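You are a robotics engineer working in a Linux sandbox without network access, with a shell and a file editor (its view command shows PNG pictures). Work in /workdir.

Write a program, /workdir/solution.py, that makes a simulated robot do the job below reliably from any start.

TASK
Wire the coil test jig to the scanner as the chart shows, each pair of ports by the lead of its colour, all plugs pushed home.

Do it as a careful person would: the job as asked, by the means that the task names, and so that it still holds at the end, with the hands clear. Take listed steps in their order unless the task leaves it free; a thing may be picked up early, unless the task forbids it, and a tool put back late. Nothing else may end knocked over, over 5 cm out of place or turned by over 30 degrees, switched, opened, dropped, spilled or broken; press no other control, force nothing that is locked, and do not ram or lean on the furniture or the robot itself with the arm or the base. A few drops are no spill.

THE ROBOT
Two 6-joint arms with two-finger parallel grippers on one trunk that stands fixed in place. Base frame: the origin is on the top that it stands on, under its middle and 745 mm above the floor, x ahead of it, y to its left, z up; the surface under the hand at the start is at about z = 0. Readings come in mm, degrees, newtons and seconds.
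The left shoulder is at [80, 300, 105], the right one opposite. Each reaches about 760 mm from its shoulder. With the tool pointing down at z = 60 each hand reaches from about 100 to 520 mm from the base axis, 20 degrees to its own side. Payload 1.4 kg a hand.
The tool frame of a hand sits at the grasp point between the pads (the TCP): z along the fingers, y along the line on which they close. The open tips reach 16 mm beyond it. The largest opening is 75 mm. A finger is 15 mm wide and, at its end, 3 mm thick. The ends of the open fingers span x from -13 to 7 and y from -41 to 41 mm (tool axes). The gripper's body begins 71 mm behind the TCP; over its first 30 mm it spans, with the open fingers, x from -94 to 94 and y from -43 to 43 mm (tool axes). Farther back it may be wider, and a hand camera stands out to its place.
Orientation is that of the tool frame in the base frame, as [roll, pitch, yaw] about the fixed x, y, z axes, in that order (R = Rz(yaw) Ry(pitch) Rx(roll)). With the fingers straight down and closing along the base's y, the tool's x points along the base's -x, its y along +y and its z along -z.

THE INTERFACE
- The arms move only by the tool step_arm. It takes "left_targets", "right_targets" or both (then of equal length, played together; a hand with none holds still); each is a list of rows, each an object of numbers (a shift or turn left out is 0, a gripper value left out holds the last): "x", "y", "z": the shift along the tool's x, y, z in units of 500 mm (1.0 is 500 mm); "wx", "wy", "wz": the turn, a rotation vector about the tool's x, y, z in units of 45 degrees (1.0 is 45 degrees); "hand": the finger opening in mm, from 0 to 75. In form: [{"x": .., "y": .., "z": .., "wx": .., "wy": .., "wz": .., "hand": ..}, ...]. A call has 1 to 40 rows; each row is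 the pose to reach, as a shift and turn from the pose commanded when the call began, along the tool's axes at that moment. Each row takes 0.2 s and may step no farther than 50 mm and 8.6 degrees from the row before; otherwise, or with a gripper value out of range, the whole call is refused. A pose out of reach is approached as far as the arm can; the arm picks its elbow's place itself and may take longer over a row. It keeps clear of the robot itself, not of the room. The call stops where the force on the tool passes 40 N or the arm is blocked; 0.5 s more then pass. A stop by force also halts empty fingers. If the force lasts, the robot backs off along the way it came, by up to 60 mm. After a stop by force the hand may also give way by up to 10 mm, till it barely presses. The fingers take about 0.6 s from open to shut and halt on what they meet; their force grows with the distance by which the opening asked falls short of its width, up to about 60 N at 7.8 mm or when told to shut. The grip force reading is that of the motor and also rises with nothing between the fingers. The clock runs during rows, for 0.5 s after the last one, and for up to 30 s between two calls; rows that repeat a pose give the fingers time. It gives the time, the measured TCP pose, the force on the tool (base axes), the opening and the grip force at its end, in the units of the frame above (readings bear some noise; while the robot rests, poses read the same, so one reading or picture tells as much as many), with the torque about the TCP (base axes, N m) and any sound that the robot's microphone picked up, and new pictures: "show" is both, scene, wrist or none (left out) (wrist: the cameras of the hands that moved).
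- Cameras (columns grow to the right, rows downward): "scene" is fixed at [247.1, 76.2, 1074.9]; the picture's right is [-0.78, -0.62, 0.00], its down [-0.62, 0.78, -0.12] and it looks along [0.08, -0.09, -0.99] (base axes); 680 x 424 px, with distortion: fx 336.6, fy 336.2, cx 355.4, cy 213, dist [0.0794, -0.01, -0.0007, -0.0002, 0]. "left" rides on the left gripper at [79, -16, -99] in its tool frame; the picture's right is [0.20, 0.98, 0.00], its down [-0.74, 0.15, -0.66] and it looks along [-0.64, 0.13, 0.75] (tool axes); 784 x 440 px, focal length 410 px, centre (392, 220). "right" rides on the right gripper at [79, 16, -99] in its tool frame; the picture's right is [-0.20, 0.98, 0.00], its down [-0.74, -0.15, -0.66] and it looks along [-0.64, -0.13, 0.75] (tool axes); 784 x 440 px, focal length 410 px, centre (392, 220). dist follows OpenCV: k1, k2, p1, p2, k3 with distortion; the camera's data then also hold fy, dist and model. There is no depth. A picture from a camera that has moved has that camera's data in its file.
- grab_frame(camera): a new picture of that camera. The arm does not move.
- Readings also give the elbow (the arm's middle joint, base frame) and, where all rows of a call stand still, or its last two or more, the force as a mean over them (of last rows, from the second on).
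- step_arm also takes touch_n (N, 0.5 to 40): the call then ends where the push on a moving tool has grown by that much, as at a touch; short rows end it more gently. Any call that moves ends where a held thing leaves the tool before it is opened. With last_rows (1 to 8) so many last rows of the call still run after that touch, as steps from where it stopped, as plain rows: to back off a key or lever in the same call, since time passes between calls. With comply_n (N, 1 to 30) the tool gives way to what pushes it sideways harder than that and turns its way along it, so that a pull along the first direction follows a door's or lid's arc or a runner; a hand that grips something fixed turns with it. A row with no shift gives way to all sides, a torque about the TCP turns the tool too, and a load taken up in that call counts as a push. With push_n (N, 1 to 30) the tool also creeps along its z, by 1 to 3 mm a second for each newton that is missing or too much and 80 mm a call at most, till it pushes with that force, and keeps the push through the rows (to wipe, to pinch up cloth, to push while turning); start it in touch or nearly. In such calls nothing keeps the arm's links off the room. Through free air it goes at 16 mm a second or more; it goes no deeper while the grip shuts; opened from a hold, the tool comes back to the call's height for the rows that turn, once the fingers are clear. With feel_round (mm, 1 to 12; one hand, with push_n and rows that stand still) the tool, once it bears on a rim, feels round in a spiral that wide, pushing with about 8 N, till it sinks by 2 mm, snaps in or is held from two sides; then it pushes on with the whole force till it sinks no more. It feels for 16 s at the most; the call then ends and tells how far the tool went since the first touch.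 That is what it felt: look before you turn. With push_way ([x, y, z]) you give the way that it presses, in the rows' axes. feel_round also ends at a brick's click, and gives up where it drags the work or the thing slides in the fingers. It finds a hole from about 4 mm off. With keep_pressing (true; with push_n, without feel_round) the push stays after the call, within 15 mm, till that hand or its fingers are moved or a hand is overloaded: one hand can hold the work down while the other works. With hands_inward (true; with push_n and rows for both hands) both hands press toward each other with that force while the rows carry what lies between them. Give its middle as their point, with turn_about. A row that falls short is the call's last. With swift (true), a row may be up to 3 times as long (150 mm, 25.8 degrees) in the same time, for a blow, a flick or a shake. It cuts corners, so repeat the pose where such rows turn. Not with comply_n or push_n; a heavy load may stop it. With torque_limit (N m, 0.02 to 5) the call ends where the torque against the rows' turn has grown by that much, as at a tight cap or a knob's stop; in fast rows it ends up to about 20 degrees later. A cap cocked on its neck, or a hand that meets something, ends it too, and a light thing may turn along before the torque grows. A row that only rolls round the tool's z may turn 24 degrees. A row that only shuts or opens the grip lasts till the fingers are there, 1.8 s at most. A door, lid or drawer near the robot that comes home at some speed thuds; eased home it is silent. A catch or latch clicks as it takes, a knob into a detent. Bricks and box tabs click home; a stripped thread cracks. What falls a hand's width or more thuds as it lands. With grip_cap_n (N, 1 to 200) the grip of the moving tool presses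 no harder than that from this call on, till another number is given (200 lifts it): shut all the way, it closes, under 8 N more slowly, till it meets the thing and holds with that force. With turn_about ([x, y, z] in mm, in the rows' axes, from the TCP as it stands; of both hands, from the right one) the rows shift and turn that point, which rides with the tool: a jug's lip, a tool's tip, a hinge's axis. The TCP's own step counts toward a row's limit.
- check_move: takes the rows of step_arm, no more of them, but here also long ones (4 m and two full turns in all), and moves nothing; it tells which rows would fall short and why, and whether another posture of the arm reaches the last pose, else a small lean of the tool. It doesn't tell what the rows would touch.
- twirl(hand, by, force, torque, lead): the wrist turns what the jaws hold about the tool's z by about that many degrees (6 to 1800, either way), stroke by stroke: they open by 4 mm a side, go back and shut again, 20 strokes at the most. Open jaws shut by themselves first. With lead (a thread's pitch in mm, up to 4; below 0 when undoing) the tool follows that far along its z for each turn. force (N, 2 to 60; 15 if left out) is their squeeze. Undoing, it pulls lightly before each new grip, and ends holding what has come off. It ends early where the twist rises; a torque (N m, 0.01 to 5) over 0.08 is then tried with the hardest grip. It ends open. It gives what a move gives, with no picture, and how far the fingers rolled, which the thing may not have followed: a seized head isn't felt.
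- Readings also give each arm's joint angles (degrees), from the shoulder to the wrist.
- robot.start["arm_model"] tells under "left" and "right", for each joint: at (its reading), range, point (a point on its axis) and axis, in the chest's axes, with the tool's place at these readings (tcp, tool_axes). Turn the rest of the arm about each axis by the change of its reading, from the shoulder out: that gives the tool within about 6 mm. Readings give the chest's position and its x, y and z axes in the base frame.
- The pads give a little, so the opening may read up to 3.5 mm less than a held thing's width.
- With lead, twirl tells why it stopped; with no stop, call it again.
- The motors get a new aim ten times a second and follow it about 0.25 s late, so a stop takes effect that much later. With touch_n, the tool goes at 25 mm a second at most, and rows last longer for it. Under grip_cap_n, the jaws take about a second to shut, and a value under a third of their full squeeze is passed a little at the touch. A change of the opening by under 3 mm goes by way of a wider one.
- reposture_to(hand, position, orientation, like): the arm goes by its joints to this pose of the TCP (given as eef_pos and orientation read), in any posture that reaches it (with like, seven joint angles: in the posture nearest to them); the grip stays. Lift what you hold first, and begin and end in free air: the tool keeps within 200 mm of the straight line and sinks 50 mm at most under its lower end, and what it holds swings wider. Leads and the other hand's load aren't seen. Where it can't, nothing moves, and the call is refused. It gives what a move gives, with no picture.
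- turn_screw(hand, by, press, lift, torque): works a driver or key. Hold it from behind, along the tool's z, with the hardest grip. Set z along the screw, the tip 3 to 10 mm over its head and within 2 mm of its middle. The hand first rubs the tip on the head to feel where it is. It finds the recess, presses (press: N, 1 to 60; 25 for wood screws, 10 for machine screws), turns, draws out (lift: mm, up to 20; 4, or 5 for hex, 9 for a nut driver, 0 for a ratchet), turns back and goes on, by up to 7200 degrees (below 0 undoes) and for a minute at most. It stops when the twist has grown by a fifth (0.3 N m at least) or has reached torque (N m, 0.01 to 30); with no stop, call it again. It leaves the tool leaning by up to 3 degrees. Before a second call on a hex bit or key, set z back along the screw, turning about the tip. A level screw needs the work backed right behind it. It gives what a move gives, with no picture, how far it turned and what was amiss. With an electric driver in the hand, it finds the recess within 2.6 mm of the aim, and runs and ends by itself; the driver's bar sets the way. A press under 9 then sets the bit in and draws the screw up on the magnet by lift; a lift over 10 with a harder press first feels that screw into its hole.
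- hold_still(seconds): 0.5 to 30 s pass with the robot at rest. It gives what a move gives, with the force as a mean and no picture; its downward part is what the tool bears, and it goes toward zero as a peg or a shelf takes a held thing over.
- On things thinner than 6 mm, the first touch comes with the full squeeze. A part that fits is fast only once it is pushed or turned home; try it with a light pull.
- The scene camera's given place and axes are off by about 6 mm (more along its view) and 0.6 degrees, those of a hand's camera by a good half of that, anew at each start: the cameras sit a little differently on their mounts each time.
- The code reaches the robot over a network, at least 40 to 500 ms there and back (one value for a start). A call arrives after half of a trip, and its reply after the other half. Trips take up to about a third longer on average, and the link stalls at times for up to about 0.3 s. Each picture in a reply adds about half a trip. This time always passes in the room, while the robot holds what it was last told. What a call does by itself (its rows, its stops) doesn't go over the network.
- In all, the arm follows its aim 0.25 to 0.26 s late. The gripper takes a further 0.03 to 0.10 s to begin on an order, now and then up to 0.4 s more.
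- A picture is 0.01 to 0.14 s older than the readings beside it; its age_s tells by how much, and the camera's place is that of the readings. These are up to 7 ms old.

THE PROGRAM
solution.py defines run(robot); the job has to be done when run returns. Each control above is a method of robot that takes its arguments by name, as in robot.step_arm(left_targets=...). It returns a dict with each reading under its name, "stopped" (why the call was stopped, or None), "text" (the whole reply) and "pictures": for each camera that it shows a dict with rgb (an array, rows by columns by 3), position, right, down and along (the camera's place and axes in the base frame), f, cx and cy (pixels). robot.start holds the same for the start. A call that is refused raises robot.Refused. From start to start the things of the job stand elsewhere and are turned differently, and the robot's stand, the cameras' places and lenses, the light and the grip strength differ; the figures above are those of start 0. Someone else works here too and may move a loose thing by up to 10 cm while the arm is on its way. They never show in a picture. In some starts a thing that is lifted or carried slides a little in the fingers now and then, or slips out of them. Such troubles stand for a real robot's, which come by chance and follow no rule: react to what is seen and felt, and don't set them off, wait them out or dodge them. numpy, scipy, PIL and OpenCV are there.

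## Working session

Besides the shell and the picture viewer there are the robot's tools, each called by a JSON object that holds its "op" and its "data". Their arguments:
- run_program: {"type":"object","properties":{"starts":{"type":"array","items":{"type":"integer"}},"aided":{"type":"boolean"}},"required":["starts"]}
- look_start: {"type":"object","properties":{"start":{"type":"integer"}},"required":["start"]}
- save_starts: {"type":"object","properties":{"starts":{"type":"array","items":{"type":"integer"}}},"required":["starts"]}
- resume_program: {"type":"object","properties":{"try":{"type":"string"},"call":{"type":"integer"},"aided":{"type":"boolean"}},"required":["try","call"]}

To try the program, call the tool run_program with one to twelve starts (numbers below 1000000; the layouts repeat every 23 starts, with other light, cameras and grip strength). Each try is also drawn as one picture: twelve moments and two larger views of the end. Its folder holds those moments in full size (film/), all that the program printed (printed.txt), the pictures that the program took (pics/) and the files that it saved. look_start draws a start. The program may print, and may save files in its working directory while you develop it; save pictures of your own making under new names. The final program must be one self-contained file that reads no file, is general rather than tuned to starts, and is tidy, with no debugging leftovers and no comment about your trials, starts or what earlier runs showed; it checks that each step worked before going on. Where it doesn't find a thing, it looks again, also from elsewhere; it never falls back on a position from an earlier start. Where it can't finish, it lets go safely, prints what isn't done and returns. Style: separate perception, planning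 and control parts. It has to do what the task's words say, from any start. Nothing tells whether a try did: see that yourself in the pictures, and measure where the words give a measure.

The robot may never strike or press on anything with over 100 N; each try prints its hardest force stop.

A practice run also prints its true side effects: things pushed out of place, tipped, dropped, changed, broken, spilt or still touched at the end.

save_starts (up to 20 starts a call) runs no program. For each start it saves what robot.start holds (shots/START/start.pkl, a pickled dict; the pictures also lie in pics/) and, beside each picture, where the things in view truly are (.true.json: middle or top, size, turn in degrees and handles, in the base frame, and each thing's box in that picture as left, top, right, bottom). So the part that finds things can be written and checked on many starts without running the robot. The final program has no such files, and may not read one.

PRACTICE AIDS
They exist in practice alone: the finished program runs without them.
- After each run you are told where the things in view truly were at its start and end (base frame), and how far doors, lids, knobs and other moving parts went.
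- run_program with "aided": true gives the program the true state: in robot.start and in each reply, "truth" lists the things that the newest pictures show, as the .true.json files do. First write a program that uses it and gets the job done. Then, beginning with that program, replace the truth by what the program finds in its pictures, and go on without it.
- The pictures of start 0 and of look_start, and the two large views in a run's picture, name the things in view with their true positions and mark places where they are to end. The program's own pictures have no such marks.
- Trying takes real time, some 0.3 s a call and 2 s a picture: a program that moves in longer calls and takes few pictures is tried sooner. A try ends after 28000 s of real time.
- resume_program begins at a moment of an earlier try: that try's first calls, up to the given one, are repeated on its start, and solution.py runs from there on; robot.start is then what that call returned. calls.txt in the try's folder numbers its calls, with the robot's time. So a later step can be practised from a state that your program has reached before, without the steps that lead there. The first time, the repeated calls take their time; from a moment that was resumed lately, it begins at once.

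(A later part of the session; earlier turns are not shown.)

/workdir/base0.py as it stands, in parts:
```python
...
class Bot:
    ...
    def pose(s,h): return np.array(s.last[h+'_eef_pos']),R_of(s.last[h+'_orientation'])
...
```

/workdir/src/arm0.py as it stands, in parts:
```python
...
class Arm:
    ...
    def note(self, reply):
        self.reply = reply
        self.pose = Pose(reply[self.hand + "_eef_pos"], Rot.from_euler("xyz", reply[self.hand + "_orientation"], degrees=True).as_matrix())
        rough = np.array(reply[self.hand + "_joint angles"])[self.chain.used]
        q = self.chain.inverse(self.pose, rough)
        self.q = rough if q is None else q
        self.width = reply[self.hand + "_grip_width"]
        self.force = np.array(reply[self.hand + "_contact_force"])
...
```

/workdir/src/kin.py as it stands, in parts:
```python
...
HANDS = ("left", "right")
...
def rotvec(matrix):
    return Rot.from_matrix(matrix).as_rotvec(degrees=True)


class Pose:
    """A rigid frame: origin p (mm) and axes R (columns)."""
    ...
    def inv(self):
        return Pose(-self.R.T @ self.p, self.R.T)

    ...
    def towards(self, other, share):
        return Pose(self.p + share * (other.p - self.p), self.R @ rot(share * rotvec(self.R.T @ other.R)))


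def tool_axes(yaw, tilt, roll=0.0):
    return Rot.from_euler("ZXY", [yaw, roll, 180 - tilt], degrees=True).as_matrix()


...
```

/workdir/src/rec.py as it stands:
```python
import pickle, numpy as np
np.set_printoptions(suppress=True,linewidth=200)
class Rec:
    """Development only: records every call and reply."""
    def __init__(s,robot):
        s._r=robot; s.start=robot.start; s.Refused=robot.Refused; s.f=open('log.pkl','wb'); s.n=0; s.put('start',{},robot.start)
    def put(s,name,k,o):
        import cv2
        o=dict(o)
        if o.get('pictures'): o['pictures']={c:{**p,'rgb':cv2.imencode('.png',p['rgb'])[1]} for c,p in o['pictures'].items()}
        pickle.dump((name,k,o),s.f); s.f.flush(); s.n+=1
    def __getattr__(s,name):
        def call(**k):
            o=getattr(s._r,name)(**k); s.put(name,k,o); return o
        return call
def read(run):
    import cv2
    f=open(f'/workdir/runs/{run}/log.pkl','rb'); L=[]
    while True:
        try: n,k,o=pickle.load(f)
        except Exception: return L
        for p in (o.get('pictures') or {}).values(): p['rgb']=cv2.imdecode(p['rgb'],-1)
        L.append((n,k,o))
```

View /workdir/v/a.png

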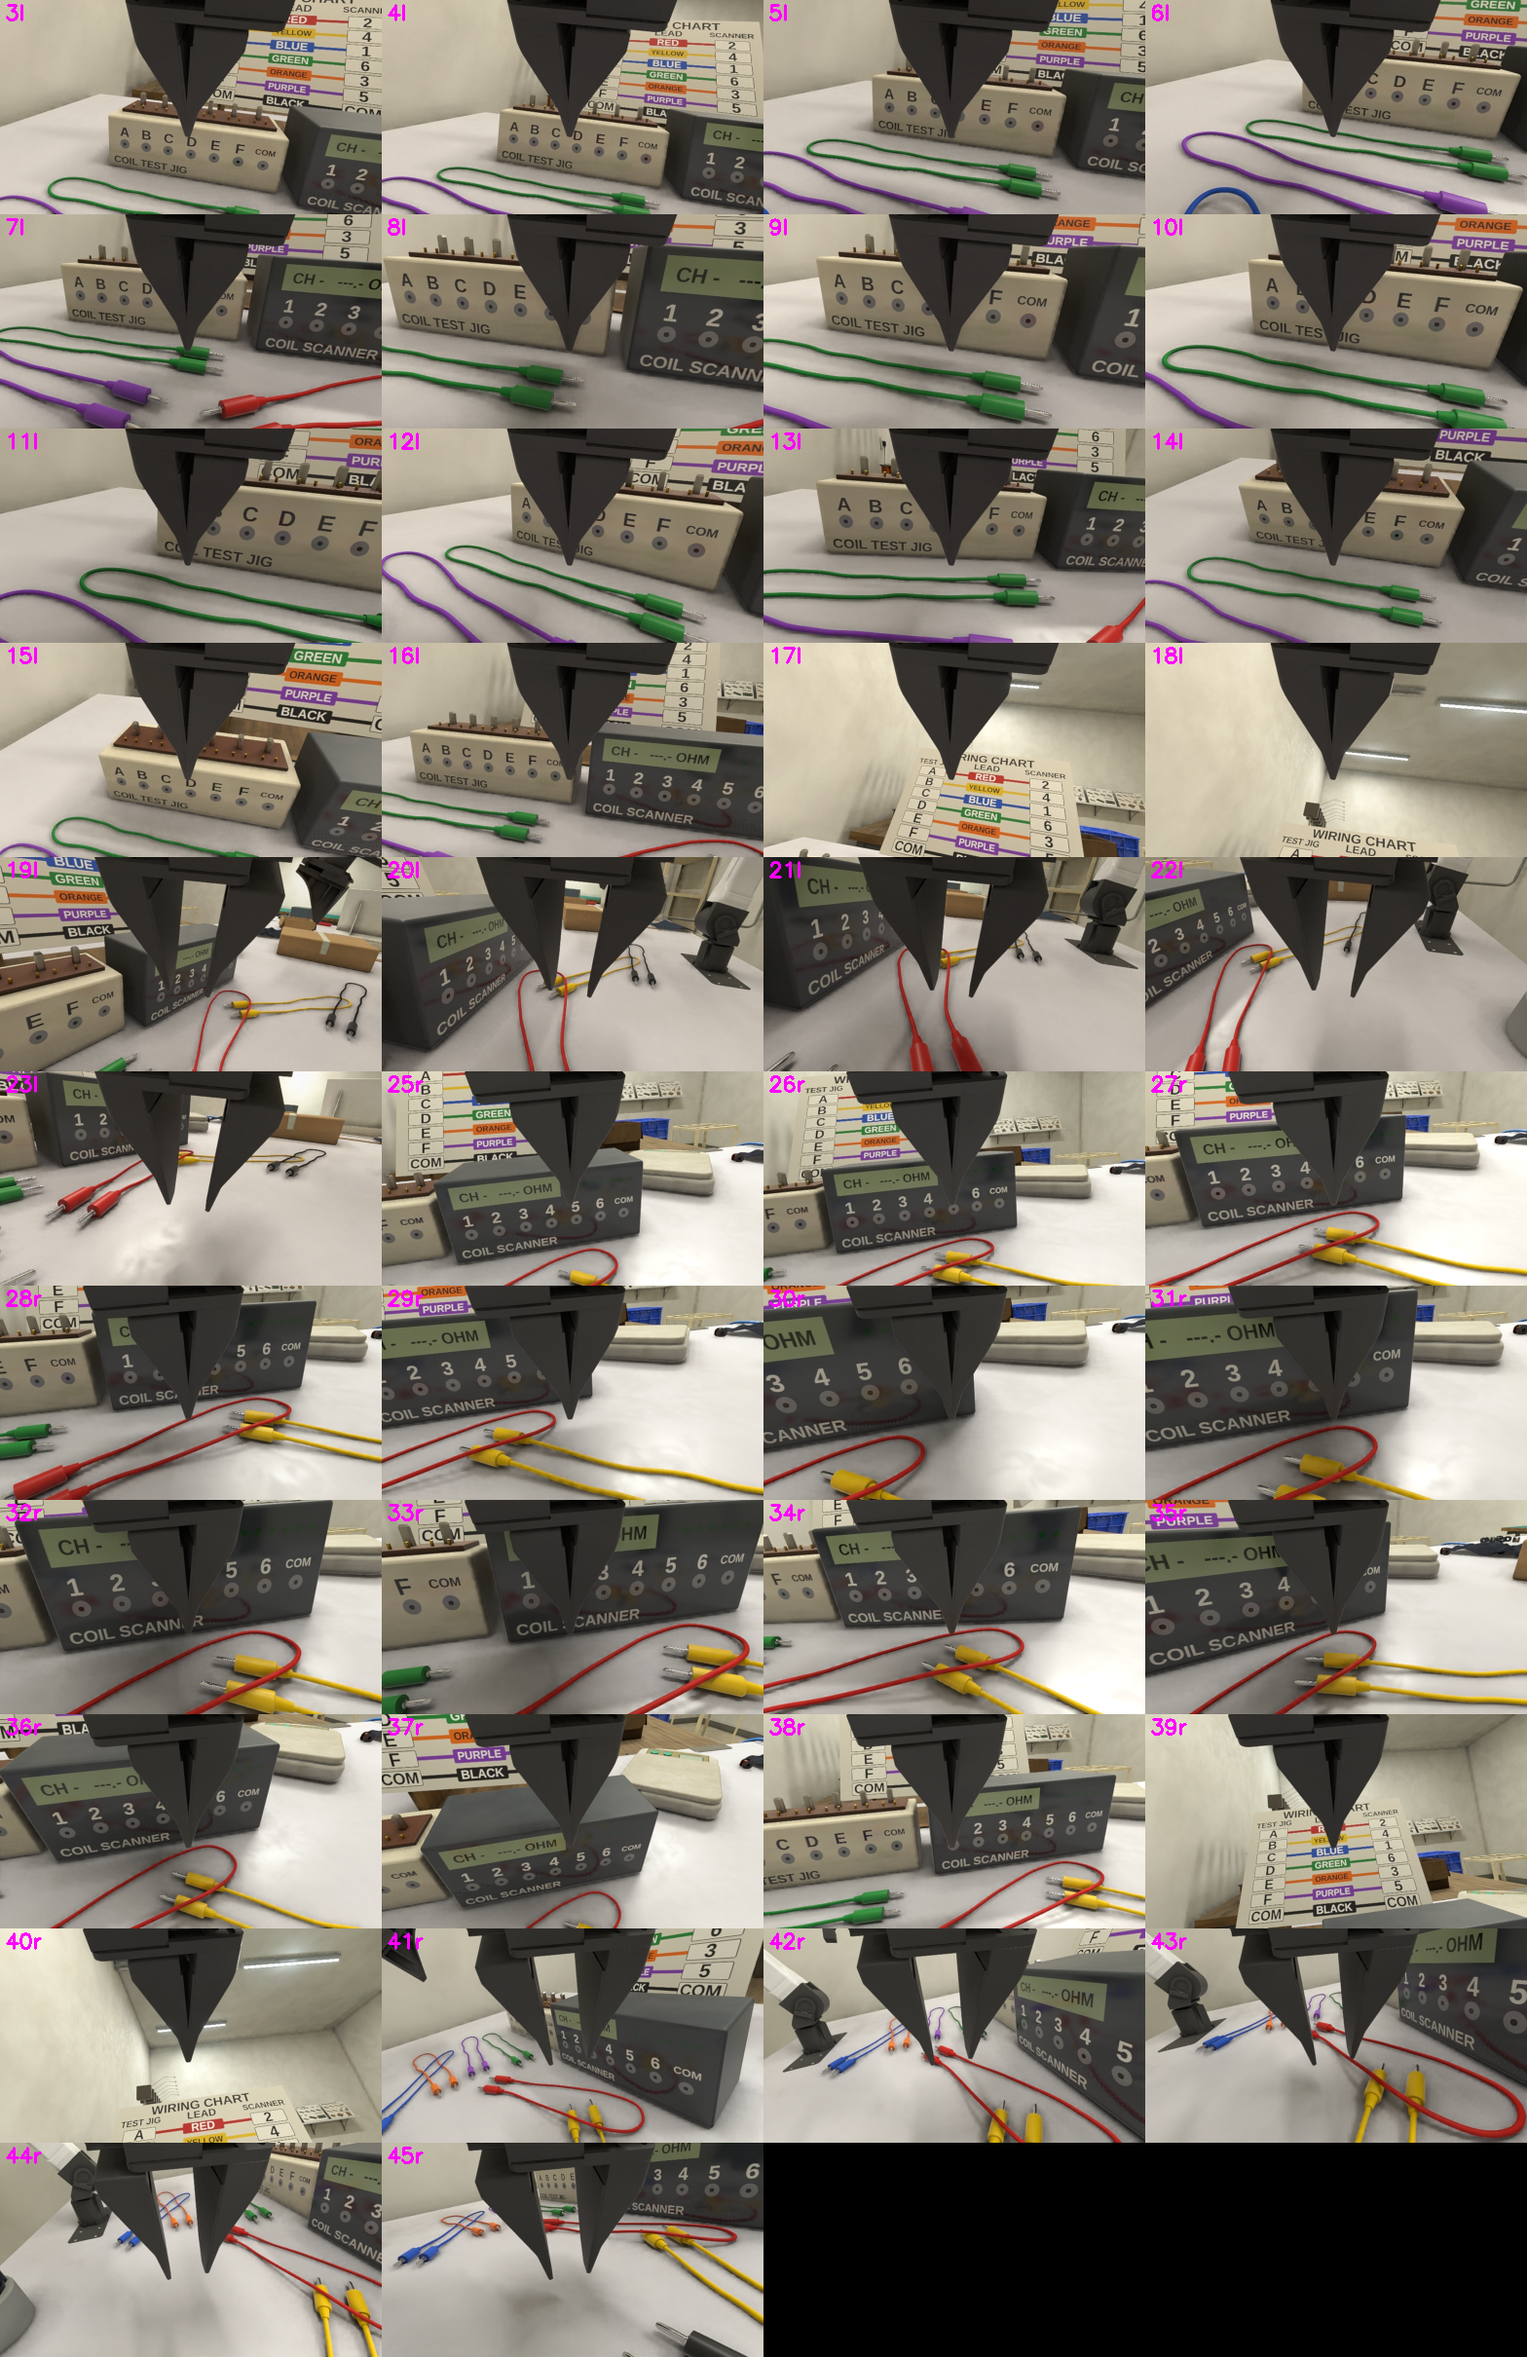

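```bash
cd /workdir; cat > solution.py <<'E'
import sys,time; sys.path.insert(0,'/workdir/src')
from arm0 import *
from rec import Rec
def both(robot,A,goals,opening):
    rows={}
    n=max(int(np.ceil(max(np.linalg.norm(g.p-A[h].command.p)/45,np.linalg.norm(rotvec(A[h].command.R.T@g.R))/8,1))) for h,g in goals.items())
    for h,g in goals.items():
        a=A[h]; out=[]
        for i in list(range(1,n+1))+[n]:
            s=a.command.inv()@a.command.towards(g,i/n)
            out.append(dict(zip(("x","y","z","wx","wy","wz","hand"),np.r_[s.p/500,rotvec(s.R)/45,opening].tolist())))
        rows[h+'_targets']=out; a.command=g
    t=time.time(); r=robot.step_arm(**rows,show='wrist')
    for h in goals: A[h].note(r)
    print('%.1f %.1f'%(t%10000,time.time()-t),r['clock'],r['stopped'],[(A[h].pose.p-g.p).round().tolist() for h,g in goals.items()])
def run(robot):
    robot=Rec(robot)
    A={h:Arm(robot,h) for h in HANDS}
    for x,y,z,yaw,tilt,roll,op in [(280,300,160,-90,5,0,75),(230,200,150,-60,0,0,75),(250,200,150,0,0,0,0),(290,160,190,0,35,0,0),(300,300,190,-35,35,0,0),(350,130,150,20,35,0,0),(330,190,170,0,35,-25,0),(330,170,280,-15,60,0,0),(380,140,300,-10,55,0,0)]:
        both(robot,A,{h:Pose((x,s*y,z),tool_axes(s*yaw,tilt,s*roll)) for h,s in zip(HANDS,(1,-1))},op)
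E
```

```text
(no output)
```

{"op": "run_program", "data": {"starts": [0,1,2,3,5,7,10,12,14,16,19,21], "aided": true}}

```text
start 0: the program ran to its end; ended at 21 s after 9 calls; force stops 0; side effects: none; picture: runs/015_start0/film.png
truly, at the start (base frame, mm): coil scanner middle [497.0, -210.0, 58.0], turned -90.0 degrees; red lead middle [299.0, -227.0, 2.0]; red plug middle [309.0, -82.0, 6.0], turned 156.0 degrees; red plug middle [336.0, -91.0, 6.0], turned -12.0 degrees; yellow lead middle [354.0, -313.0, 4.0]; yellow plug middle [357.0, -171.0, 6.0], turned -174.0 degrees; yellow plug middle [384.0, -173.0, 6.0], turned -15.0 degrees; blue lead middle [217.0, 216.0, 2.0]; blue plug middle [204.0, 73.0, 6.0], turned -7.0 degrees; blue plug middle [176.0, 79.0, 6.0], turned -12.0 degrees; green lead middle [397.0, 124.0, 2.0]; green plug middle [402.0, -20.0, 6.0], turned -176.0 degrees; green plug middle [374.0, -18.0, 6.0], turned -7.0 degrees; orange lead middle [247.0, 220.0, 4.0]; orange plug middle [274.0, 74.0, 6.0], turned -174.0 degrees; orange plug middle [233.0, 80.0, 6.0], turned -172.0 degrees
truly, at the end (base frame, mm): coil scanner middle [497.0, -210.0, 58.0], turned -90.0 degrees; red lead middle [299.0, -227.0, 2.0]; red plug middle [309.0, -82.0, 6.0], turned 156.0 degrees; red plug middle [336.0, -91.0, 6.0], turned -12.0 degrees; yellow lead middle [354.0, -313.0, 4.0]; yellow plug middle [357.0, -171.0, 6.0], turned -174.0 degrees; yellow plug middle [384.0, -173.0, 6.0], turned -15.0 degrees; blue lead middle [217.0, 216.0, 2.0]; blue plug middle [204.0, 73.0, 6.0], turned -7.0 degrees; blue plug middle [176.0, 79.0, 6.0], turned -12.0 degrees; green lead middle [397.0, 124.0, 2.0]; green plug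 middle [402.0, -20.0, 6.0], turned -176.0 degrees; green plug middle [374.0, -18.0, 6.0], turned -7.0 degrees; orange lead middle [247.0, 220.0, 4.0]; orange plug middle [274.0, 74.0, 6.0], turned -174.0 degrees; orange plug middle [233.0, 80.0, 6.0], turned -172.0 degrees
1372.6 7.1 3.3 None [[5.0, 3.0, 2.0], [5.0, -1.0, 1.0]]
1379.7 6.1 5.3 None [[-2.0, 2.0, 1.0], [-2.0, -2.0, 1.0]]
1385.8 6.1 8.1 None [[-7.0, 0.0, -1.0], [-8.0, -1.0, -1.0]]
1391.9 5.1 10.3 None [[-1.0, 1.0, 1.0], [-3.0, -0.0, -0.0]]
1397.0 5.7 12.4 None [[-2.0, 2.0, -5.0], [1.0, -2.0, -4.0]]
1402.7 6.5 15.0 None [[-2.0, 1.0, -3.0], [-2.0, 1.0, -1.0]]
1409.2 4.2 17.0 None [[0.0, 1.0, -1.0], [1.0, -3.0, 1.0]]
1413.3 5.3 19.2 None [[0.0, -1.0, -10.0], [-0.0, 2.0, -10.0]]
1418.6 5.0 20.8 None [[0.0, 2.0, -3.0], [1.0, -1.0, -2.0]]

start 1: the program ran to its end; ended at 23 s after 9 calls; force stops 0; side effects: none; picture: runs/015_start1/film.png
truly, at the start (base frame, mm): coil scanner middle [497.0, -210.0, 58.0], turned -90.0 degrees; red lead middle [303.0, -221.0, 4.0]; red plug middle [260.0, -84.0, 6.0], turned 3.0 degrees; red plug middle [289.0, -83.0, 6.0], turned 4.0 degrees; yellow lead middle [368.0, -338.0, 3.0]; yellow plug middle [379.0, -213.0, 6.0], turned 32.0 degrees; yellow plug middle [406.0, -204.0, 6.0], turned -164.0 degrees; blue lead middle [114.0, 68.0, 2.0]; blue plug middle [190.0, -53.0, 6.0], turned -80.0 degrees; blue plug middle [165.0, -66.0, 6.0], turned 22.0 degrees; green lead middle [396.0, 114.0, 2.0]; green plug middle [391.0, -31.0, 6.0], turned 167.0 degrees; green plug middle [364.0, -22.0, 6.0], turned -18.0 degrees; orange lead middle [281.0, 166.0, 3.0]; orange plug middle [275.0, 23.0, 6.0], turned -7.0 degrees; orange plug middle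 [246.0, 26.0, 6.0], turned -10.0 degrees
truly, at the end (base frame, mm): coil scanner middle [497.0, -210.0, 58.0], turned -90.0 degrees; red lead middle [303.0, -221.0, 4.0]; red plug middle [260.0, -84.0, 6.0], turned 3.0 degrees; red plug middle [289.0, -83.0, 6.0], turned 4.0 degrees; yellow plug middle [379.0, -213.0, 6.0], turned 32.0 degrees; yellow plug middle [406.0, -204.0, 6.0], turned -164.0 degrees; blue lead middle [114.0, 68.0, 2.0]; blue plug middle [190.0, -53.0, 6.0], turned -80.0 degrees; blue plug middle [165.0, -66.0, 6.0], turned 22.0 degrees; green lead middle [396.0, 114.0, 2.0]; green plug middle [391.0, -31.0, 6.0], turned 167.0 degrees; green plug middle [364.0, -22.0, 6.0], turned -18.0 degrees; orange lead middle [281.0, 166.0, 3.0]; orange plug middle [275.0, 23.0, 6.0], turned -7.0 degrees; orange plug middle [246.0, 26.0, 6.0], turned -10.0 degrees; purple lead middle [332.0, 220.0, 3.0]
1327.9 7.3 3.3 None [[5.0, 2.0, 2.0], [4.0, -3.0, 1.0]]
1335.2 5.5 5.5 None [[-4.0, 0.0, -0.0], [-5.0, -4.0, -0.0]]
1340.7 6.1 8.4 None [[-7.0, 2.0, -1.0], [-7.0, -2.0, -1.0]]
1346.8 5.9 10.8 None [[-2.0, -1.0, 0.0], [-1.0, 1.0, 1.0]]
1352.8 6.5 13.3 None [[-0.0, 1.0, -4.0], [-0.0, -1.0, -4.0]]
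1359.3 6.2 16.0 None [[-2.0, 2.0, -2.0], [-0.0, 0.0, -2.0]]
1365.5 5.8 18.1 None [[2.0, 2.0, -0.0], [0.0, -2.0, -1.0]]
1371.3 4.8 20.5 None [[-1.0, -1.0, -11.0], [-2.0, 1.0, -12.0]]
1376.1 5.0 22.4 None [[1.0, 2.0, -2.0], [-0.0, -1.0, -3.0]]

start 2: the program ran to its end; ended at 18 s after 9 calls; force stops 0; side effects: none; picture: runs/015_start2/film.png
truly, at the start (base frame, mm): coil scanner middle [497.0, -210.0, 58.0], turned -90.0 degrees; red lead middle [300.0, -239.0, 2.0]; red plug middle [253.0, -103.0, 6.0], turned -178.0 degrees; red plug middle [280.0, -97.0, 6.0], turned 18.0 degrees; yellow lead middle [378.0, -219.0, 2.0]; yellow plug middle [332.0, -83.0, 6.0], turned 28.0 degrees; yellow plug middle [360.0, -77.0, 6.0], turned -171.0 degrees; blue lead middle [181.0, 128.0, 4.0]; blue plug middle [156.0, -14.0, 6.0], turned -15.0 degrees; blue plug middle [129.0, -4.0, 6.0], turned -17.0 degrees; green lead middle [391.0, 191.0, 4.0]; green plug middle [411.0, 48.0, 6.0], turned -176.0 degrees; green plug middle [379.0, 50.0, 6.0], turned -3.0 degrees; orange lead middle [230.0, 127.0, 2.0]; orange plug middle [257.0, -11.0, 6.0], turned -175.0 degrees; orange plug middle [229.0, -20.0, 6.0], turned 2.0 degrees
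truly, at the end (base frame, mm): coil scanner middle [497.0, -210.0, 58.0], turned -90.0 degrees; red lead middle [300.0, -239.0, 2.0]; red plug middle [253.0, -103.0, 6.0], turned -178.0 degrees; red plug middle [280.0, -97.0, 6.0], turned 18.0 degrees; yellow lead middle [378.0, -219.0, 2.0]; yellow plug middle [332.0, -83.0, 6.0], turned 28.0 degrees; yellow plug middle [360.0, -77.0, 6.0], turned -171.0 degrees; blue lead middle [181.0, 128.0, 4.0]; blue plug middle [156.0, -14.0, 6.0], turned -15.0 degrees; blue plug middle [129.0, -4.0, 6.0], turned -17.0 degrees; green lead middle [391.0, 191.0, 4.0]; green plug middle [411.0, 48.0, 6.0], turned -176.0 degrees; green plug middle [379.0, 50.0, 6.0], turned -3.0 degrees; orange lead middle [230.0, 127.0, 2.0]; orange plug middle [257.0, -11.0, 6.0], turned -175.0 degrees; orange plug middle [229.0, -20.0, 6.0], turned 2.0 degrees
1327.7 7.7 3.2 None [[6.0, 4.0, 2.0], [6.0, -2.0, 1.0]]
1335.4 5.0 4.9 None [[-1.0, 1.0, 3.0], [-2.0, -2.0, 2.0]]
1340.4 4.5 7.4 None [[-6.0, 2.0, -1.0], [-7.0, -2.0, -1.0]]
1344.9 5.8 9.3 None [[-0.0, -1.0, -0.0], [-3.0, 1.0, 0.0]]
1350.7 5.3 11.2 None [[0.0, 3.0, -4.0], [-2.0, -1.0, -2.0]]
1356.0 4.9 13.5 None [[-1.0, 2.0, -5.0], [-3.0, -0.0, -2.0]]
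1360.9 4.8 15.1 None [[1.0, 1.0, 0.0], [0.0, -4.0, -1.0]]
1365.7 4.9 17.0 None [[-0.0, -1.0, -12.0], [-3.0, -0.0, -11.0]]
1370.6 3.5 18.3 None [[-1.0, 1.0, -1.0], [0.0, 0.0, -0.0]]

start 3: the program ran to its end; ended at 20 s after 9 calls; force stops 0; side effects: none; picture: runs/015_start3/film.png
truly, at the start (base frame, mm): coil scanner middle [498.0, -160.0, 58.0], turned -90.0 degrees; red lead middle [359.0, -184.0, 4.0]; red plug middle [380.0, -48.0, 6.0], turned 127.0 degrees; red plug middle [407.0, -51.0, 6.0], turned -7.0 degrees; yellow lead middle [294.0, -253.0, 4.0]; yellow plug middle [352.0, -122.0, 6.0], turned -29.0 degrees; yellow plug middle [376.0, -136.0, 6.0], turned -22.0 degrees; blue lead middle [212.0, 135.0, 2.0]; blue plug middle [261.0, 1.0, 6.0], turned -174.0 degrees; blue plug middle [231.0, -7.0, 6.0], turned 11.0 degrees; green lead middle [358.0, 172.0, 2.0]; green plug middle [372.0, 29.0, 6.0], turned -171.0 degrees; green plug middle [344.0, 29.0, 6.0], turned -1.0 degrees; orange lead middle [223.0, 152.0, 5.0]; orange plug middle [165.0, 26.0, 6.0], turned 145.0 degrees; orange plug middle [147.0, 27.0, 6.0], turned 153.0 degrees
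truly, at the end (base frame, mm): coil scanner middle [498.0, -160.0, 58.0], turned -90.0 degrees; red lead middle [359.0, -184.0, 4.0]; red plug middle [380.0, -48.0, 6.0], turned 127.0 degrees; red plug middle [407.0, -51.0, 6.0], turned -7.0 degrees; yellow lead middle [294.0, -253.0, 4.0]; yellow plug middle [352.0, -122.0, 6.0], turned -29.0 degrees; yellow plug middle [376.0, -136.0, 6.0], turned -22.0 degrees; blue lead middle [212.0, 135.0, 2.0]; blue plug middle [261.0, 1.0, 6.0], turned -174.0 degrees; blue plug middle [231.0, -7.0, 6.0], turned 11.0 degrees; green lead middle [358.0, 172.0, 2.0]; green plug middle [372.0, 29.0, 6.0], turned -171.0 degrees; green plug middle [344.0, 29.0, 6.0], turned -1.0 degrees; orange lead middle [223.0, 152.0, 5.0]; orange plug middle [165.0, 26.0, 6.0], turned 145.0 degrees; orange plug middle [147.0, 27.0, 6.0], turned 153.0 degrees
1328.1 7.4 3.3 None [[5.0, 3.0, 1.0], [5.0, -2.0, 1.0]]
1335.5 5.2 5.2 None [[-4.0, 1.0, 1.0], [-4.0, -2.0, 1.0]]
1340.6 6.3 7.9 None [[-7.0, 0.0, -1.0], [-7.0, -1.0, -1.0]]
1346.9 5.4 9.9 None [[-1.0, 0.0, -1.0], [-1.0, 0.0, -0.0]]
1352.3 6.9 12.0 None [[-1.0, 3.0, -4.0], [-1.0, -2.0, -3.0]]
1359.2 6.4 14.5 None [[-2.0, 1.0, -3.0], [-2.0, 1.0, -3.0]]
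1365.6 4.6 16.4 None [[0.0, 3.0, -2.0], [2.0, -2.0, -0.0]]
1370.2 4.2 18.5 None [[-2.0, -1.0, -12.0], [-3.0, -0.0, -12.0]]
1374.4 6.2 20.0 None [[1.0, -1.0, -3.0], [2.0, -2.0, -2.0]]

start 5: the program ran to its end; ended at 19 s after 9 calls; force stops 0; side effects: none; picture: runs/015_start5/film.png
truly, at the start (base frame, mm): coil scanner middle [497.0, -110.0, 58.0], turned -90.0 degrees; red lead middle [340.0, -104.0, 2.0]; red plug middle [302.0, 20.0, 6.0], turned -144.0 degrees; red plug middle [325.0, 37.0, 6.0], turned 37.0 degrees; yellow lead middle [370.0, -212.0, 2.0]; yellow plug middle [364.0, -69.0, 6.0], turned 12.0 degrees; yellow plug middle [392.0, -70.0, 6.0], turned 173.0 degrees; blue lead middle [202.0, 164.0, 4.0]; blue plug middle [191.0, 21.0, 6.0], turned 153.0 degrees; blue plug middle [166.0, 33.0, 6.0], turned -37.0 degrees; green lead middle [428.0, 341.0, 2.0]; green plug middle [415.0, 198.0, 6.0], turned 176.0 degrees; green plug middle [387.0, 203.0, 6.0], turned -14.0 degrees; orange lead middle [219.0, 256.0, 2.0]; orange plug middle [256.0, 117.0, 6.0], turned -157.0 degrees; orange plug middle [228.0, 113.0, 6.0], turned 9.0 degrees
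truly, at the end (base frame, mm): coil scanner middle [497.0, -110.0, 58.0], turned -90.0 degrees; red lead middle [340.0, -104.0, 2.0]; red plug middle [302.0, 20.0, 6.0], turned -144.0 degrees; red plug middle [325.0, 37.0, 6.0], turned 37.0 degrees; yellow lead middle [370.0, -212.0, 2.0]; yellow plug middle [364.0, -69.0, 6.0], turned 12.0 degrees; yellow plug middle [392.0, -70.0, 6.0], turned 173.0 degrees; blue lead middle [202.0, 164.0, 4.0]; blue plug middle [191.0, 21.0, 6.0], turned 153.0 degrees; blue plug middle [166.0, 33.0, 6.0], turned -37.0 degrees; green lead middle [428.0, 341.0, 2.0]; orange lead middle [219.0, 256.0, 2.0]; orange plug middle [256.0, 117.0, 6.0], turned -157.0 degrees; orange plug middle [228.0, 113.0, 6.0], turned 9.0 degrees; purple lead middle [291.0, 275.0, 2.0]; black lead middle [257.0, -340.0, 2.0]
1370.3 6.6 3.2 None [[6.0, 2.0, 1.0], [4.0, -2.0, 1.0]]
1376.8 5.5 5.0 None [[-2.0, 3.0, 1.0], [-5.0, -2.0, 1.0]]
1382.4 5.4 7.5 None [[-6.0, 1.0, -2.0], [-6.0, -0.0, -1.0]]
1387.7 5.8 9.4 None [[-2.0, -0.0, 0.0], [-1.0, 0.0, 2.0]]
1393.6 4.9 11.4 None [[-0.0, 1.0, -4.0], [-0.0, -0.0, -4.0]]
1398.4 5.3 13.9 None [[-2.0, -0.0, -3.0], [-2.0, -1.0, -2.0]]
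1403.8 4.8 15.6 None [[-0.0, 1.0, -1.0], [1.0, -1.0, 0.0]]
1408.6 4.4 17.5 None [[-2.0, -0.0, -10.0], [-1.0, 0.0, -10.0]]
1412.9 4.2 18.8 None [[2.0, 1.0, -3.0], [1.0, -0.0, -2.0]]

start 7: the program ran to its end; ended at 18 s after 9 calls; force stops 0; side effects: none; picture: runs/015_start7/film.png
truly, at the start (base frame, mm): coil scanner middle [497.0, -210.0, 58.0], turned -90.0 degrees; red lead middle [294.0, -223.0, 2.0]; yellow lead middle [408.0, -400.0, 2.0]; yellow plug middle [336.0, -276.0, 6.0], turned 25.0 degrees; yellow plug middle [362.0, -264.0, 6.0], turned -160.0 degrees; blue lead middle [196.0, 59.0, 2.0]; blue plug middle [166.0, -80.0, 6.0], turned -159.0 degrees; blue plug middle [139.0, -73.0, 6.0], turned -21.0 degrees; green lead middle [350.0, 89.0, 2.0]; green plug middle [397.0, -41.0, 6.0], turned -146.0 degrees; green plug middle [372.0, -55.0, 6.0], turned 28.0 degrees; orange lead middle [173.0, 147.0, 4.0]; orange plug middle [251.0, 25.0, 6.0], turned -159.0 degrees; orange plug middle [229.0, 17.0, 6.0], turned 33.0 degrees; purple lead middle [288.0, 160.0, 2.0]; black lead middle [284.0, -290.0, 4.0]
truly, at the end (base frame, mm): coil scanner middle [497.0, -210.0, 58.0], turned -90.0 degrees; red lead middle [294.0, -223.0, 2.0]; red plug middle [269.0, -84.0, 6.0], turned -168.0 degrees; red plug middle [296.0, -78.0, 6.0], turned 14.0 degrees; yellow lead middle [408.0, -400.0, 2.0]; yellow plug middle [336.0, -276.0, 6.0], turned 25.0 degrees; yellow plug middle [362.0, -264.0, 6.0], turned -160.0 degrees; green lead middle [350.0, 89.0, 2.0]; green plug middle [397.0, -41.0, 6.0], turned -146.0 degrees; green plug middle [372.0, -55.0, 6.0], turned 28.0 degrees; orange plug middle [251.0, 25.0,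 6.0], turned -159.0 degrees; orange plug middle [229.0, 17.0, 6.0], turned 33.0 degrees; purple lead middle [288.0, 160.0, 2.0]; purple plug middle [325.0, 22.0, 6.0], turned -171.0 degrees; purple plug middle [297.0, 17.0, 6.0], turned 5.0 degrees; black lead middle [284.0, -290.0, 4.0]
1407.8 6.0 3.2 None [[5.0, 3.0, 2.0], [4.0, -2.0, 2.0]]
1413.8 4.6 4.9 None [[-5.0, 4.0, 1.0], [-3.0, -2.0, 3.0]]
1418.4 5.1 7.4 None [[-7.0, 2.0, -1.0], [-7.0, -0.0, -1.0]]
1423.5 4.7 9.2 None [[-2.0, 0.0, 0.0], [-1.0, 1.0, -1.0]]
1428.2 4.4 11.1 None [[1.0, 2.0, -2.0], [-2.0, -1.0, -6.0]]
1432.6 4.3 13.3 None [[-2.0, 2.0, -4.0], [-2.0, -1.0, -3.0]]
1436.9 4.0 15.0 None [[1.0, 4.0, -2.0], [1.0, -2.0, -0.0]]
1440.9 3.6 16.8 None [[-1.0, 0.0, -12.0], [-1.0, 1.0, -12.0]]
1444.5 3.1 18.1 None [[2.0, 2.0, -3.0], [2.0, 1.0, -1.0]]

start 10: the program ran to its end; ended at 25 s after 9 calls; force stops 0; side effects: none; picture: runs/015_start10/film.png
truly, at the start (base frame, mm): coil scanner middle [497.0, -110.0, 58.0], turned -90.0 degrees; red lead middle [353.0, -171.0, 2.0]; red plug middle [342.0, -28.0, 6.0], turned 160.0 degrees; red plug middle [370.0, -29.0, 6.0], turned 5.0 degrees; yellow lead middle [371.0, -359.0, 3.0]; yellow plug middle [362.0, -215.0, 6.0], turned -159.0 degrees; yellow plug middle [389.0, -216.0, 6.0], turned 177.0 degrees; blue lead middle [275.0, 176.0, 10.0]; blue plug middle [297.0, 39.0, 6.0], turned -175.0 degrees; blue plug middle [263.0, 33.0, 6.0], turned 168.0 degrees; green lead middle [357.0, 196.0, 2.0]; green plug middle [373.0, 50.0, 6.0], turned -173.0 degrees; green plug middle [353.0, 57.0, 6.0], turned -148.0 degrees; orange lead middle [144.0, 225.0, 2.0]; orange plug middle [176.0, 85.0, 6.0], turned -158.0 degrees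; orange plug middle [148.0, 82.0, 6.0], turned 4.0 degrees
truly, at the end (base frame, mm): coil scanner middle [497.0, -110.0, 58.0], turned -90.0 degrees; red lead middle [353.0, -171.0, 2.0]; red plug middle [342.0, -28.0, 6.0], turned 160.0 degrees; red plug middle [370.0, -29.0, 6.0], turned 5.0 degrees; yellow lead middle [371.0, -359.0, 3.0]; yellow plug middle [362.0, -215.0, 6.0], turned -159.0 degrees; yellow plug middle [389.0, -216.0, 6.0], turned 177.0 degrees; blue lead middle [275.0, 176.0, 10.0]; blue plug middle [297.0, 39.0, 6.0], turned -175.0 degrees; blue plug middle [263.0, 33.0, 6.0], turned 168.0 degrees; green lead middle [357.0, 196.0, 2.0]; green plug middle [373.0, 50.0, 6.0], turned -173.0 degrees; green plug middle [353.0, 57.0, 6.0], turned -148.0 degrees; orange lead middle [144.0, 225.0, 2.0]; orange plug middle [176.0, 85.0, 6.0], turned -158.0 degrees; orange plug middle [148.0, 82.0, 6.0], turned 4.0 degrees
1411.0 6.6 3.4 None [[6.0, 3.0, 1.0], [6.0, -3.0, 1.0]]
1417.6 5.1 5.8 None [[-3.0, 4.0, -0.0], [-5.0, -2.0, 1.0]]
1422.8 5.4 8.9 None [[-6.0, 2.0, -2.0], [-8.0, -2.0, -1.0]]
1428.2 5.0 11.5 None [[-2.0, 1.0, -0.0], [-3.0, 0.0, 0.0]]
1433.2 5.5 14.1 None [[0.0, 3.0, -5.0], [-1.0, -2.0, -3.0]]
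1438.6 4.5 17.1 None [[-2.0, 0.0, -4.0], [-0.0, 2.0, -3.0]]
1443.1 4.5 19.4 None [[1.0, 3.0, -2.0], [2.0, -2.0, -2.0]]
1447.6 4.1 21.9 None [[-2.0, -2.0, -7.0], [-0.0, 1.0, -8.0]]
1451.7 3.8 23.9 None [[-1.0, -0.0, -3.0], [2.0, 1.0, -1.0]]

start 12: the program ran to its end; ended at 20 s after 9 calls; force stops 0; side effects: none; picture: runs/015_start12/film.png
truly, at the start (base frame, mm): coil scanner middle [497.0, -10.0, 58.0], turned -90.0 degrees; red lead middle [318.0, -20.0, 6.0]; red plug middle [341.0, 119.0, 6.0], turned -8.0 degrees; red plug middle [369.0, 114.0, 6.0], turned -9.0 degrees; yellow lead middle [270.0, -180.0, 4.0]; yellow plug middle [343.0, -56.0, 6.0], turned 148.0 degrees; yellow plug middle [365.0, -72.0, 6.0], turned 147.0 degrees; blue lead middle [168.0, 299.0, 2.0]; blue plug middle [242.0, 176.0, 6.0], turned -82.0 degrees; blue plug middle [216.0, 164.0, 6.0], turned 21.0 degrees; green lead middle [378.0, 383.0, 2.0]; green plug middle [392.0, 240.0, 6.0], turned -173.0 degrees; green plug middle [364.0, 240.0, 6.0], turned -3.0 degrees; orange lead middle [267.0, 397.0, 2.0]; orange plug middle [278.0, 254.0, 6.0], turned -164.0 degrees; orange plug middle [249.0, 255.0, 6.0], turned -5.0 degrees
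truly, at the end (base frame, mm): coil scanner middle [497.0, -10.0, 58.0], turned -90.0 degrees; red lead middle [318.0, -20.0, 6.0]; yellow lead middle [270.0, -180.0, 4.0]; yellow plug middle [343.0, -56.0, 6.0], turned 148.0 degrees; yellow plug middle [365.0, -72.0, 6.0], turned 147.0 degrees; blue lead middle [168.0, 299.0, 2.0]; blue plug middle [242.0, 176.0, 6.0], turned -82.0 degrees; blue plug middle [216.0, 164.0, 6.0], turned 21.0 degrees; green lead middle [378.0, 383.0, 2.0]; green plug middle [364.0, 240.0, 6.0], turned -3.0 degrees; orange lead middle [267.0, 397.0, 2.0]; orange plug middle [278.0, 254.0, 6.0], turned -164.0 degrees; orange plug middle [249.0, 255.0, 6.0], turned -5.0 degrees; purple lead middle [322.0, 395.0, 2.0]; purple plug middle [336.0, 252.0, 6.0], turned -166.0 degrees; purple plug middle [308.0, 252.0, 6.0], turned -4.0 degrees
1406.8 6.7 3.4 None [[6.0, 2.0, 1.0], [6.0, -2.0, 1.0]]
1413.4 4.9 5.3 None [[-3.0, 2.0, 3.0], [-3.0, -2.0, -1.0]]
1418.4 5.4 7.9 None [[-8.0, 1.0, -1.0], [-8.0, -0.0, -1.0]]
1423.8 4.0 9.9 None [[-2.0, 1.0, 0.0], [-2.0, 0.0, 1.0]]
1427.8 4.9 12.0 None [[-0.0, 2.0, -4.0], [1.0, -4.0, -6.0]]
1432.7 5.1 14.4 None [[-2.0, -0.0, -4.0], [-3.0, 0.0, -3.0]]
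1437.7 3.9 16.2 None [[0.0, 1.0, -1.0], [1.0, -3.0, -1.0]]
1441.6 3.6 18.2 None [[-2.0, -2.0, -11.0], [-1.0, 2.0, -13.0]]
1445.2 3.4 19.6 None [[1.0, -0.0, -3.0], [0.0, 1.0, -5.0]]

start 14: the program ran to its end; ended at 19 s after 9 calls; force stops 0; side effects: none; picture: runs/015_start14/film.png
truly, at the start (base frame, mm): coil scanner middle [497.0, -10.0, 58.0], turned -90.0 degrees; red lead middle [320.0, -35.0, 4.0]; red plug middle [302.0, 110.0, 6.0], turned 3.0 degrees; red plug middle [328.0, 102.0, 6.0], turned 173.0 degrees; yellow lead middle [386.0, -114.0, 4.0]; yellow plug middle [347.0, 27.0, 6.0], turned -165.0 degrees; yellow plug middle [372.0, 20.0, 7.0], turned -159.0 degrees; blue lead middle [243.0, 328.0, 3.0]; blue plug middle [251.0, 187.0, 6.0], turned 3.0 degrees; blue plug middle [224.0, 186.0, 6.0], turned 2.0 degrees; green lead middle [378.0, 383.0, 2.0]; green plug middle [392.0, 240.0, 6.0], turned -173.0 degrees; green plug middle [364.0, 240.0, 6.0], turned -3.0 degrees; orange lead middle [215.0, 335.0, 3.0]; orange plug middle [192.0, 195.0, 6.0], turned 167.0 degrees; orange plug middle [164.0, 201.0, 6.0], turned -18.0 degrees
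truly, at the end (base frame, mm): coil scanner middle [497.0, -10.0, 58.0], turned -90.0 degrees; red lead middle [320.0, -35.0, 4.0]; red plug middle [302.0, 110.0, 6.0], turned 3.0 degrees; red plug middle [328.0, 102.0, 6.0], turned 173.0 degrees; yellow lead middle [386.0, -114.0, 4.0]; yellow plug middle [347.0, 27.0, 6.0], turned -165.0 degrees; yellow plug middle [372.0, 20.0, 7.0], turned -159.0 degrees; blue lead middle [243.0, 328.0, 3.0]; blue plug middle [251.0, 187.0, 6.0], turned 3.0 degrees; blue plug middle [224.0, 186.0, 6.0], turned 2.0 degrees; green lead middle [378.0, 383.0, 2.0]; green plug middle [392.0, 240.0, 6.0], turned -173.0 degrees; green plug middle [364.0, 240.0, 6.0], turned -3.0 degrees; orange lead middle [215.0, 335.0, 3.0]; orange plug middle [192.0, 195.0, 6.0], turned 167.0 degrees; orange plug middle [164.0, 201.0, 6.0], turned -18.0 degrees
1374.1 8.9 3.5 None [[5.0, 3.0, 2.0], [4.0, -2.0, 2.0]]
1383.0 4.8 5.2 None [[-2.0, 1.0, 2.0], [-3.0, -1.0, 4.0]]
1387.8 5.9 7.8 None [[-6.0, 2.0, -2.0], [-8.0, -1.0, -2.0]]
1393.7 5.1 9.7 None [[-2.0, 1.0, 0.0], [-1.0, 1.0, 0.0]]
1398.7 5.4 11.7 None [[1.0, 5.0, -4.0], [-1.0, -3.0, -2.0]]
1404.1 5.7 14.1 None [[-1.0, 1.0, -2.0], [-2.0, -0.0, -3.0]]
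1409.9 4.0 15.8 None [[1.0, 3.0, -1.0], [-1.0, -2.0, 1.0]]
1413.8 4.8 17.8 None [[1.0, -2.0, -10.0], [-2.0, 1.0, -12.0]]
1418.7 4.6 19.1 None [[3.0, -3.0, -3.0], [4.0, 1.0, -2.0]]

start 16: the program ran to its end; ended at 20 s after 9 calls; force stops 0; side effects: none; picture: runs/015_start16/film.png
truly, at the start (base frame, mm): coil scanner middle [497.0, -110.0, 58.0], turned -90.0 degrees; red lead middle [234.0, -104.0, 2.0]; red plug middle [280.0, 32.0, 6.0], turned 145.0 degrees; red plug middle [305.0, 20.0, 6.0], turned -19.0 degrees; yellow lead middle [404.0, -305.0, 2.0]; yellow plug middle [390.0, -163.0, 6.0], turned 15.0 degrees; yellow plug middle [418.0, -162.0, 6.0], turned 177.0 degrees; blue lead middle [224.0, 176.0, 2.0]; blue plug middle [202.0, 34.0, 6.0], turned -46.0 degrees; blue plug middle [178.0, 49.0, 6.0], turned -35.0 degrees; green lead middle [380.0, 233.0, 2.0]; green plug middle [395.0, 90.0, 6.0], turned -170.0 degrees; green plug middle [367.0, 89.0, 6.0], turned -3.0 degrees; orange lead middle [259.0, 370.0, 2.0]; orange plug middle [284.0, 229.0, 6.0], turned -176.0 degrees; orange plug middle [256.0, 227.0, 6.0], turned 0.0 degrees
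truly, at the end (base frame, mm): coil scanner middle [497.0, -110.0, 58.0], turned -90.0 degrees; red lead middle [234.0, -104.0, 2.0]; red plug middle [280.0, 32.0, 6.0], turned 145.0 degrees; red plug middle [305.0, 20.0, 6.0], turned -19.0 degrees; yellow lead middle [404.0, -305.0, 2.0]; blue lead middle [224.0, 176.0, 2.0]; blue plug middle [202.0, 34.0, 6.0], turned -46.0 degrees; blue plug middle [178.0, 49.0, 6.0], turned -35.0 degrees; green lead middle [380.0, 233.0, 2.0]; green plug middle [395.0, 90.0, 6.0], turned -170.0 degrees; green plug middle [367.0, 89.0, 6.0], turned -3.0 degrees; orange lead middle [259.0, 370.0, 2.0]; orange plug middle [284.0, 229.0, 6.0], turned -176.0 degrees; orange plug middle [256.0, 227.0, 6.0], turned 0.0 degrees; purple lead middle [400.0, 306.0, 3.0]; purple plug middle [409.0, 163.0, 6.0], turned 179.0 degrees
1411.2 6.5 3.4 None [[5.0, 2.0, 1.0], [6.0, -2.0, 2.0]]
1417.6 4.4 5.2 None [[-3.0, 2.0, -0.0], [-3.0, -1.0, 0.0]]
1422.1 5.4 8.1 None [[-6.0, 0.0, -0.0], [-7.0, -0.0, -1.0]]
1427.4 4.1 10.2 None [[-2.0, 2.0, 0.0], [-2.0, 1.0, -2.0]]
1431.5 4.8 12.2 None [[-1.0, 2.0, -4.0], [-1.0, -2.0, -5.0]]
1436.3 5.2 14.7 None [[-4.0, -2.0, -1.0], [-3.0, 1.0, -2.0]]
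1441.5 3.6 16.7 None [[1.0, 0.0, 0.0], [1.0, -1.0, 1.0]]
1445.2 4.1 18.8 None [[-2.0, -1.0, -13.0], [0.0, 3.0, -7.0]]
1449.3 3.7 20.2 None [[0.0, -2.0, -1.0], [2.0, 1.0, -1.0]]

start 19: the program ran to its end; ended at 21 s after 9 calls; force stops 0; side effects: none; picture: runs/015_start19/film.png
truly, at the start (base frame, mm): coil scanner middle [497.0, -110.0, 58.0], turned -90.0 degrees; red lead middle [370.0, -347.0, 2.0]; red plug middle [387.0, -205.0, 6.0], turned 164.0 degrees; red plug middle [414.0, -211.0, 6.0], turned -7.0 degrees; yellow lead middle [361.0, -246.0, 2.0]; yellow plug middle [370.0, -118.0, 6.0], turned 33.0 degrees; yellow plug middle [396.0, -109.0, 6.0], turned -162.0 degrees; blue lead middle [336.0, 126.0, 2.0]; blue plug middle [262.0, 3.0, 6.0], turned -100.0 degrees; blue plug middle [240.0, 19.0, 6.0], turned -39.0 degrees; green lead middle [352.0, 197.0, 4.0]; green plug middle [384.0, 72.0, 6.0], turned -139.0 degrees; green plug middle [361.0, 55.0, 6.0], turned 36.0 degrees; orange lead middle [235.0, 275.0, 2.0]; orange plug middle [247.0, 132.0, 6.0], turned -166.0 degrees; orange plug middle [219.0, 133.0, 6.0], turned -4.0 degrees
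truly, at the end (base frame, mm): coil scanner middle [497.0, -110.0, 58.0], turned -90.0 degrees; red lead middle [370.0, -347.0, 2.0]; yellow lead middle [361.0, -246.0, 2.0]; yellow plug middle [370.0, -118.0, 6.0], turned 33.0 degrees; yellow plug middle [396.0, -109.0, 6.0], turned -162.0 degrees; blue lead middle [336.0, 126.0, 2.0]; blue plug middle [262.0, 3.0, 6.0], turned -100.0 degrees; blue plug middle [240.0, 19.0, 6.0], turned -39.0 degrees; green lead middle [352.0, 197.0, 4.0]; green plug middle [384.0, 72.0, 6.0], turned -139.0 degrees; green plug middle [361.0, 55.0, 6.0], turned 36.0 degrees; orange lead middle [235.0, 275.0, 2.0]; orange plug middle [247.0, 132.0, 6.0], turned -166.0 degrees; orange plug middle [219.0, 133.0, 6.0], turned -4.0 degrees; purple lead middle [328.0, 322.0, 2.0]; purple plug middle [331.0, 179.0, 6.0], turned -165.0 degrees
1372.5 8.3 3.3 None [[6.0, 3.0, 2.0], [6.0, -2.0, 1.0]]
1380.8 5.4 5.3 None [[-3.0, 2.0, 1.0], [-3.0, -2.0, 0.0]]
1386.3 6.2 8.1 None [[-7.0, 1.0, -1.0], [-7.0, -1.0, -1.0]]
1392.5 4.9 10.2 None [[-3.0, 1.0, -1.0], [-2.0, -0.0, -0.0]]
1397.4 5.0 12.4 None [[-0.0, 1.0, -4.0], [-1.0, -2.0, -4.0]]
1402.4 6.2 15.0 None [[-2.0, 1.0, -2.0], [-1.0, -0.0, -2.0]]
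1408.6 4.4 17.0 None [[0.0, 1.0, -0.0], [1.0, -3.0, -1.0]]
1413.0 4.8 19.1 None [[-2.0, -0.0, -12.0], [-3.0, 2.0, -13.0]]
1417.8 4.3 20.6 None [[2.0, 0.0, -1.0], [1.0, 1.0, -2.0]]

start 21: the program ran to its end; ended at 22 s after 9 calls; force stops 0; side effects: none; picture: runs/015_start21/film.png
truly, at the start (base frame, mm): coil scanner middle [498.0, -210.0, 58.0], turned -90.0 degrees; red lead middle [338.0, -221.0, 4.0]; red plug middle [351.0, -84.0, 6.0], turned 158.0 degrees; red plug middle [379.0, -83.0, 6.0], turned 5.0 degrees; yellow lead middle [356.0, -437.0, 3.0]; yellow plug middle [349.0, -293.0, 6.0], turned -11.0 degrees; yellow plug middle [381.0, -296.0, 6.0], turned -176.0 degrees; blue lead middle [84.0, 60.0, 2.0]; blue plug middle [111.0, -80.0, 6.0], turned -102.0 degrees; blue plug middle [83.0, -83.0, 6.0], turned 0.0 degrees; green lead middle [308.0, 107.0, 2.0]; green plug middle [319.0, -37.0, 6.0], turned -174.0 degrees; green plug middle [291.0, -36.0, 6.0], turned -5.0 degrees; orange lead middle [218.0, 121.0, 2.0]; orange plug middle [234.0, -21.0, 6.0], turned -164.0 degrees; orange plug middle [206.0, -22.0, 6.0], turned -3.0 degrees
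truly, at the end (base frame, mm): coil scanner middle [498.0, -210.0, 58.0], turned -90.0 degrees; red lead middle [338.0, -221.0, 4.0]; red plug middle [351.0, -84.0, 6.0], turned 158.0 degrees; red plug middle [379.0, -83.0, 6.0], turned 5.0 degrees; yellow lead middle [356.0, -437.0, 3.0]; blue lead middle [84.0, 60.0, 2.0]; blue plug middle [111.0, -80.0, 6.0], turned -102.0 degrees; blue plug middle [83.0, -83.0, 6.0], turned 0.0 degrees; green lead middle [308.0, 107.0, 2.0]; green plug middle [319.0, -37.0, 6.0], turned -174.0 degrees; green plug middle [291.0, -36.0, 6.0], turned -5.0 degrees; orange lead middle [218.0, 121.0, 2.0]; orange plug middle [234.0, -21.0, 6.0], turned -164.0 degrees; orange plug middle [206.0, -22.0, 6.0], turned -3.0 degrees; purple lead middle [396.0, 159.0, 2.0]; purple plug middle [395.0, 15.0, 6.0], turned -171.0 degrees
1327.8 7.2 3.4 None [[5.0, 2.0, 1.0], [6.0, -1.0, 1.0]]
1335.0 4.8 5.3 None [[-2.0, 3.0, 2.0], [-4.0, -1.0, 0.0]]
1339.8 6.4 8.2 None [[-7.0, 1.0, -1.0], [-7.0, -1.0, -1.0]]
1346.2 5.3 10.6 None [[-0.0, 1.0, 0.0], [-1.0, 0.0, -1.0]]
1351.5 7.3 12.9 None [[-0.0, 1.0, -4.0], [0.0, -3.0, -4.0]]
1358.8 5.2 15.5 None [[-1.0, 0.0, -2.0], [-2.0, 1.0, -2.0]]
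1364.0 4.9 17.5 None [[1.0, 2.0, -1.0], [1.0, -3.0, -0.0]]
1368.8 5.4 19.8 None [[-2.0, 0.0, -13.0], [-2.0, 2.0, -13.0]]
1374.3 5.1 21.4 None [[2.0, -1.0, -0.0], [1.0, 0.0, -3.0]]
```

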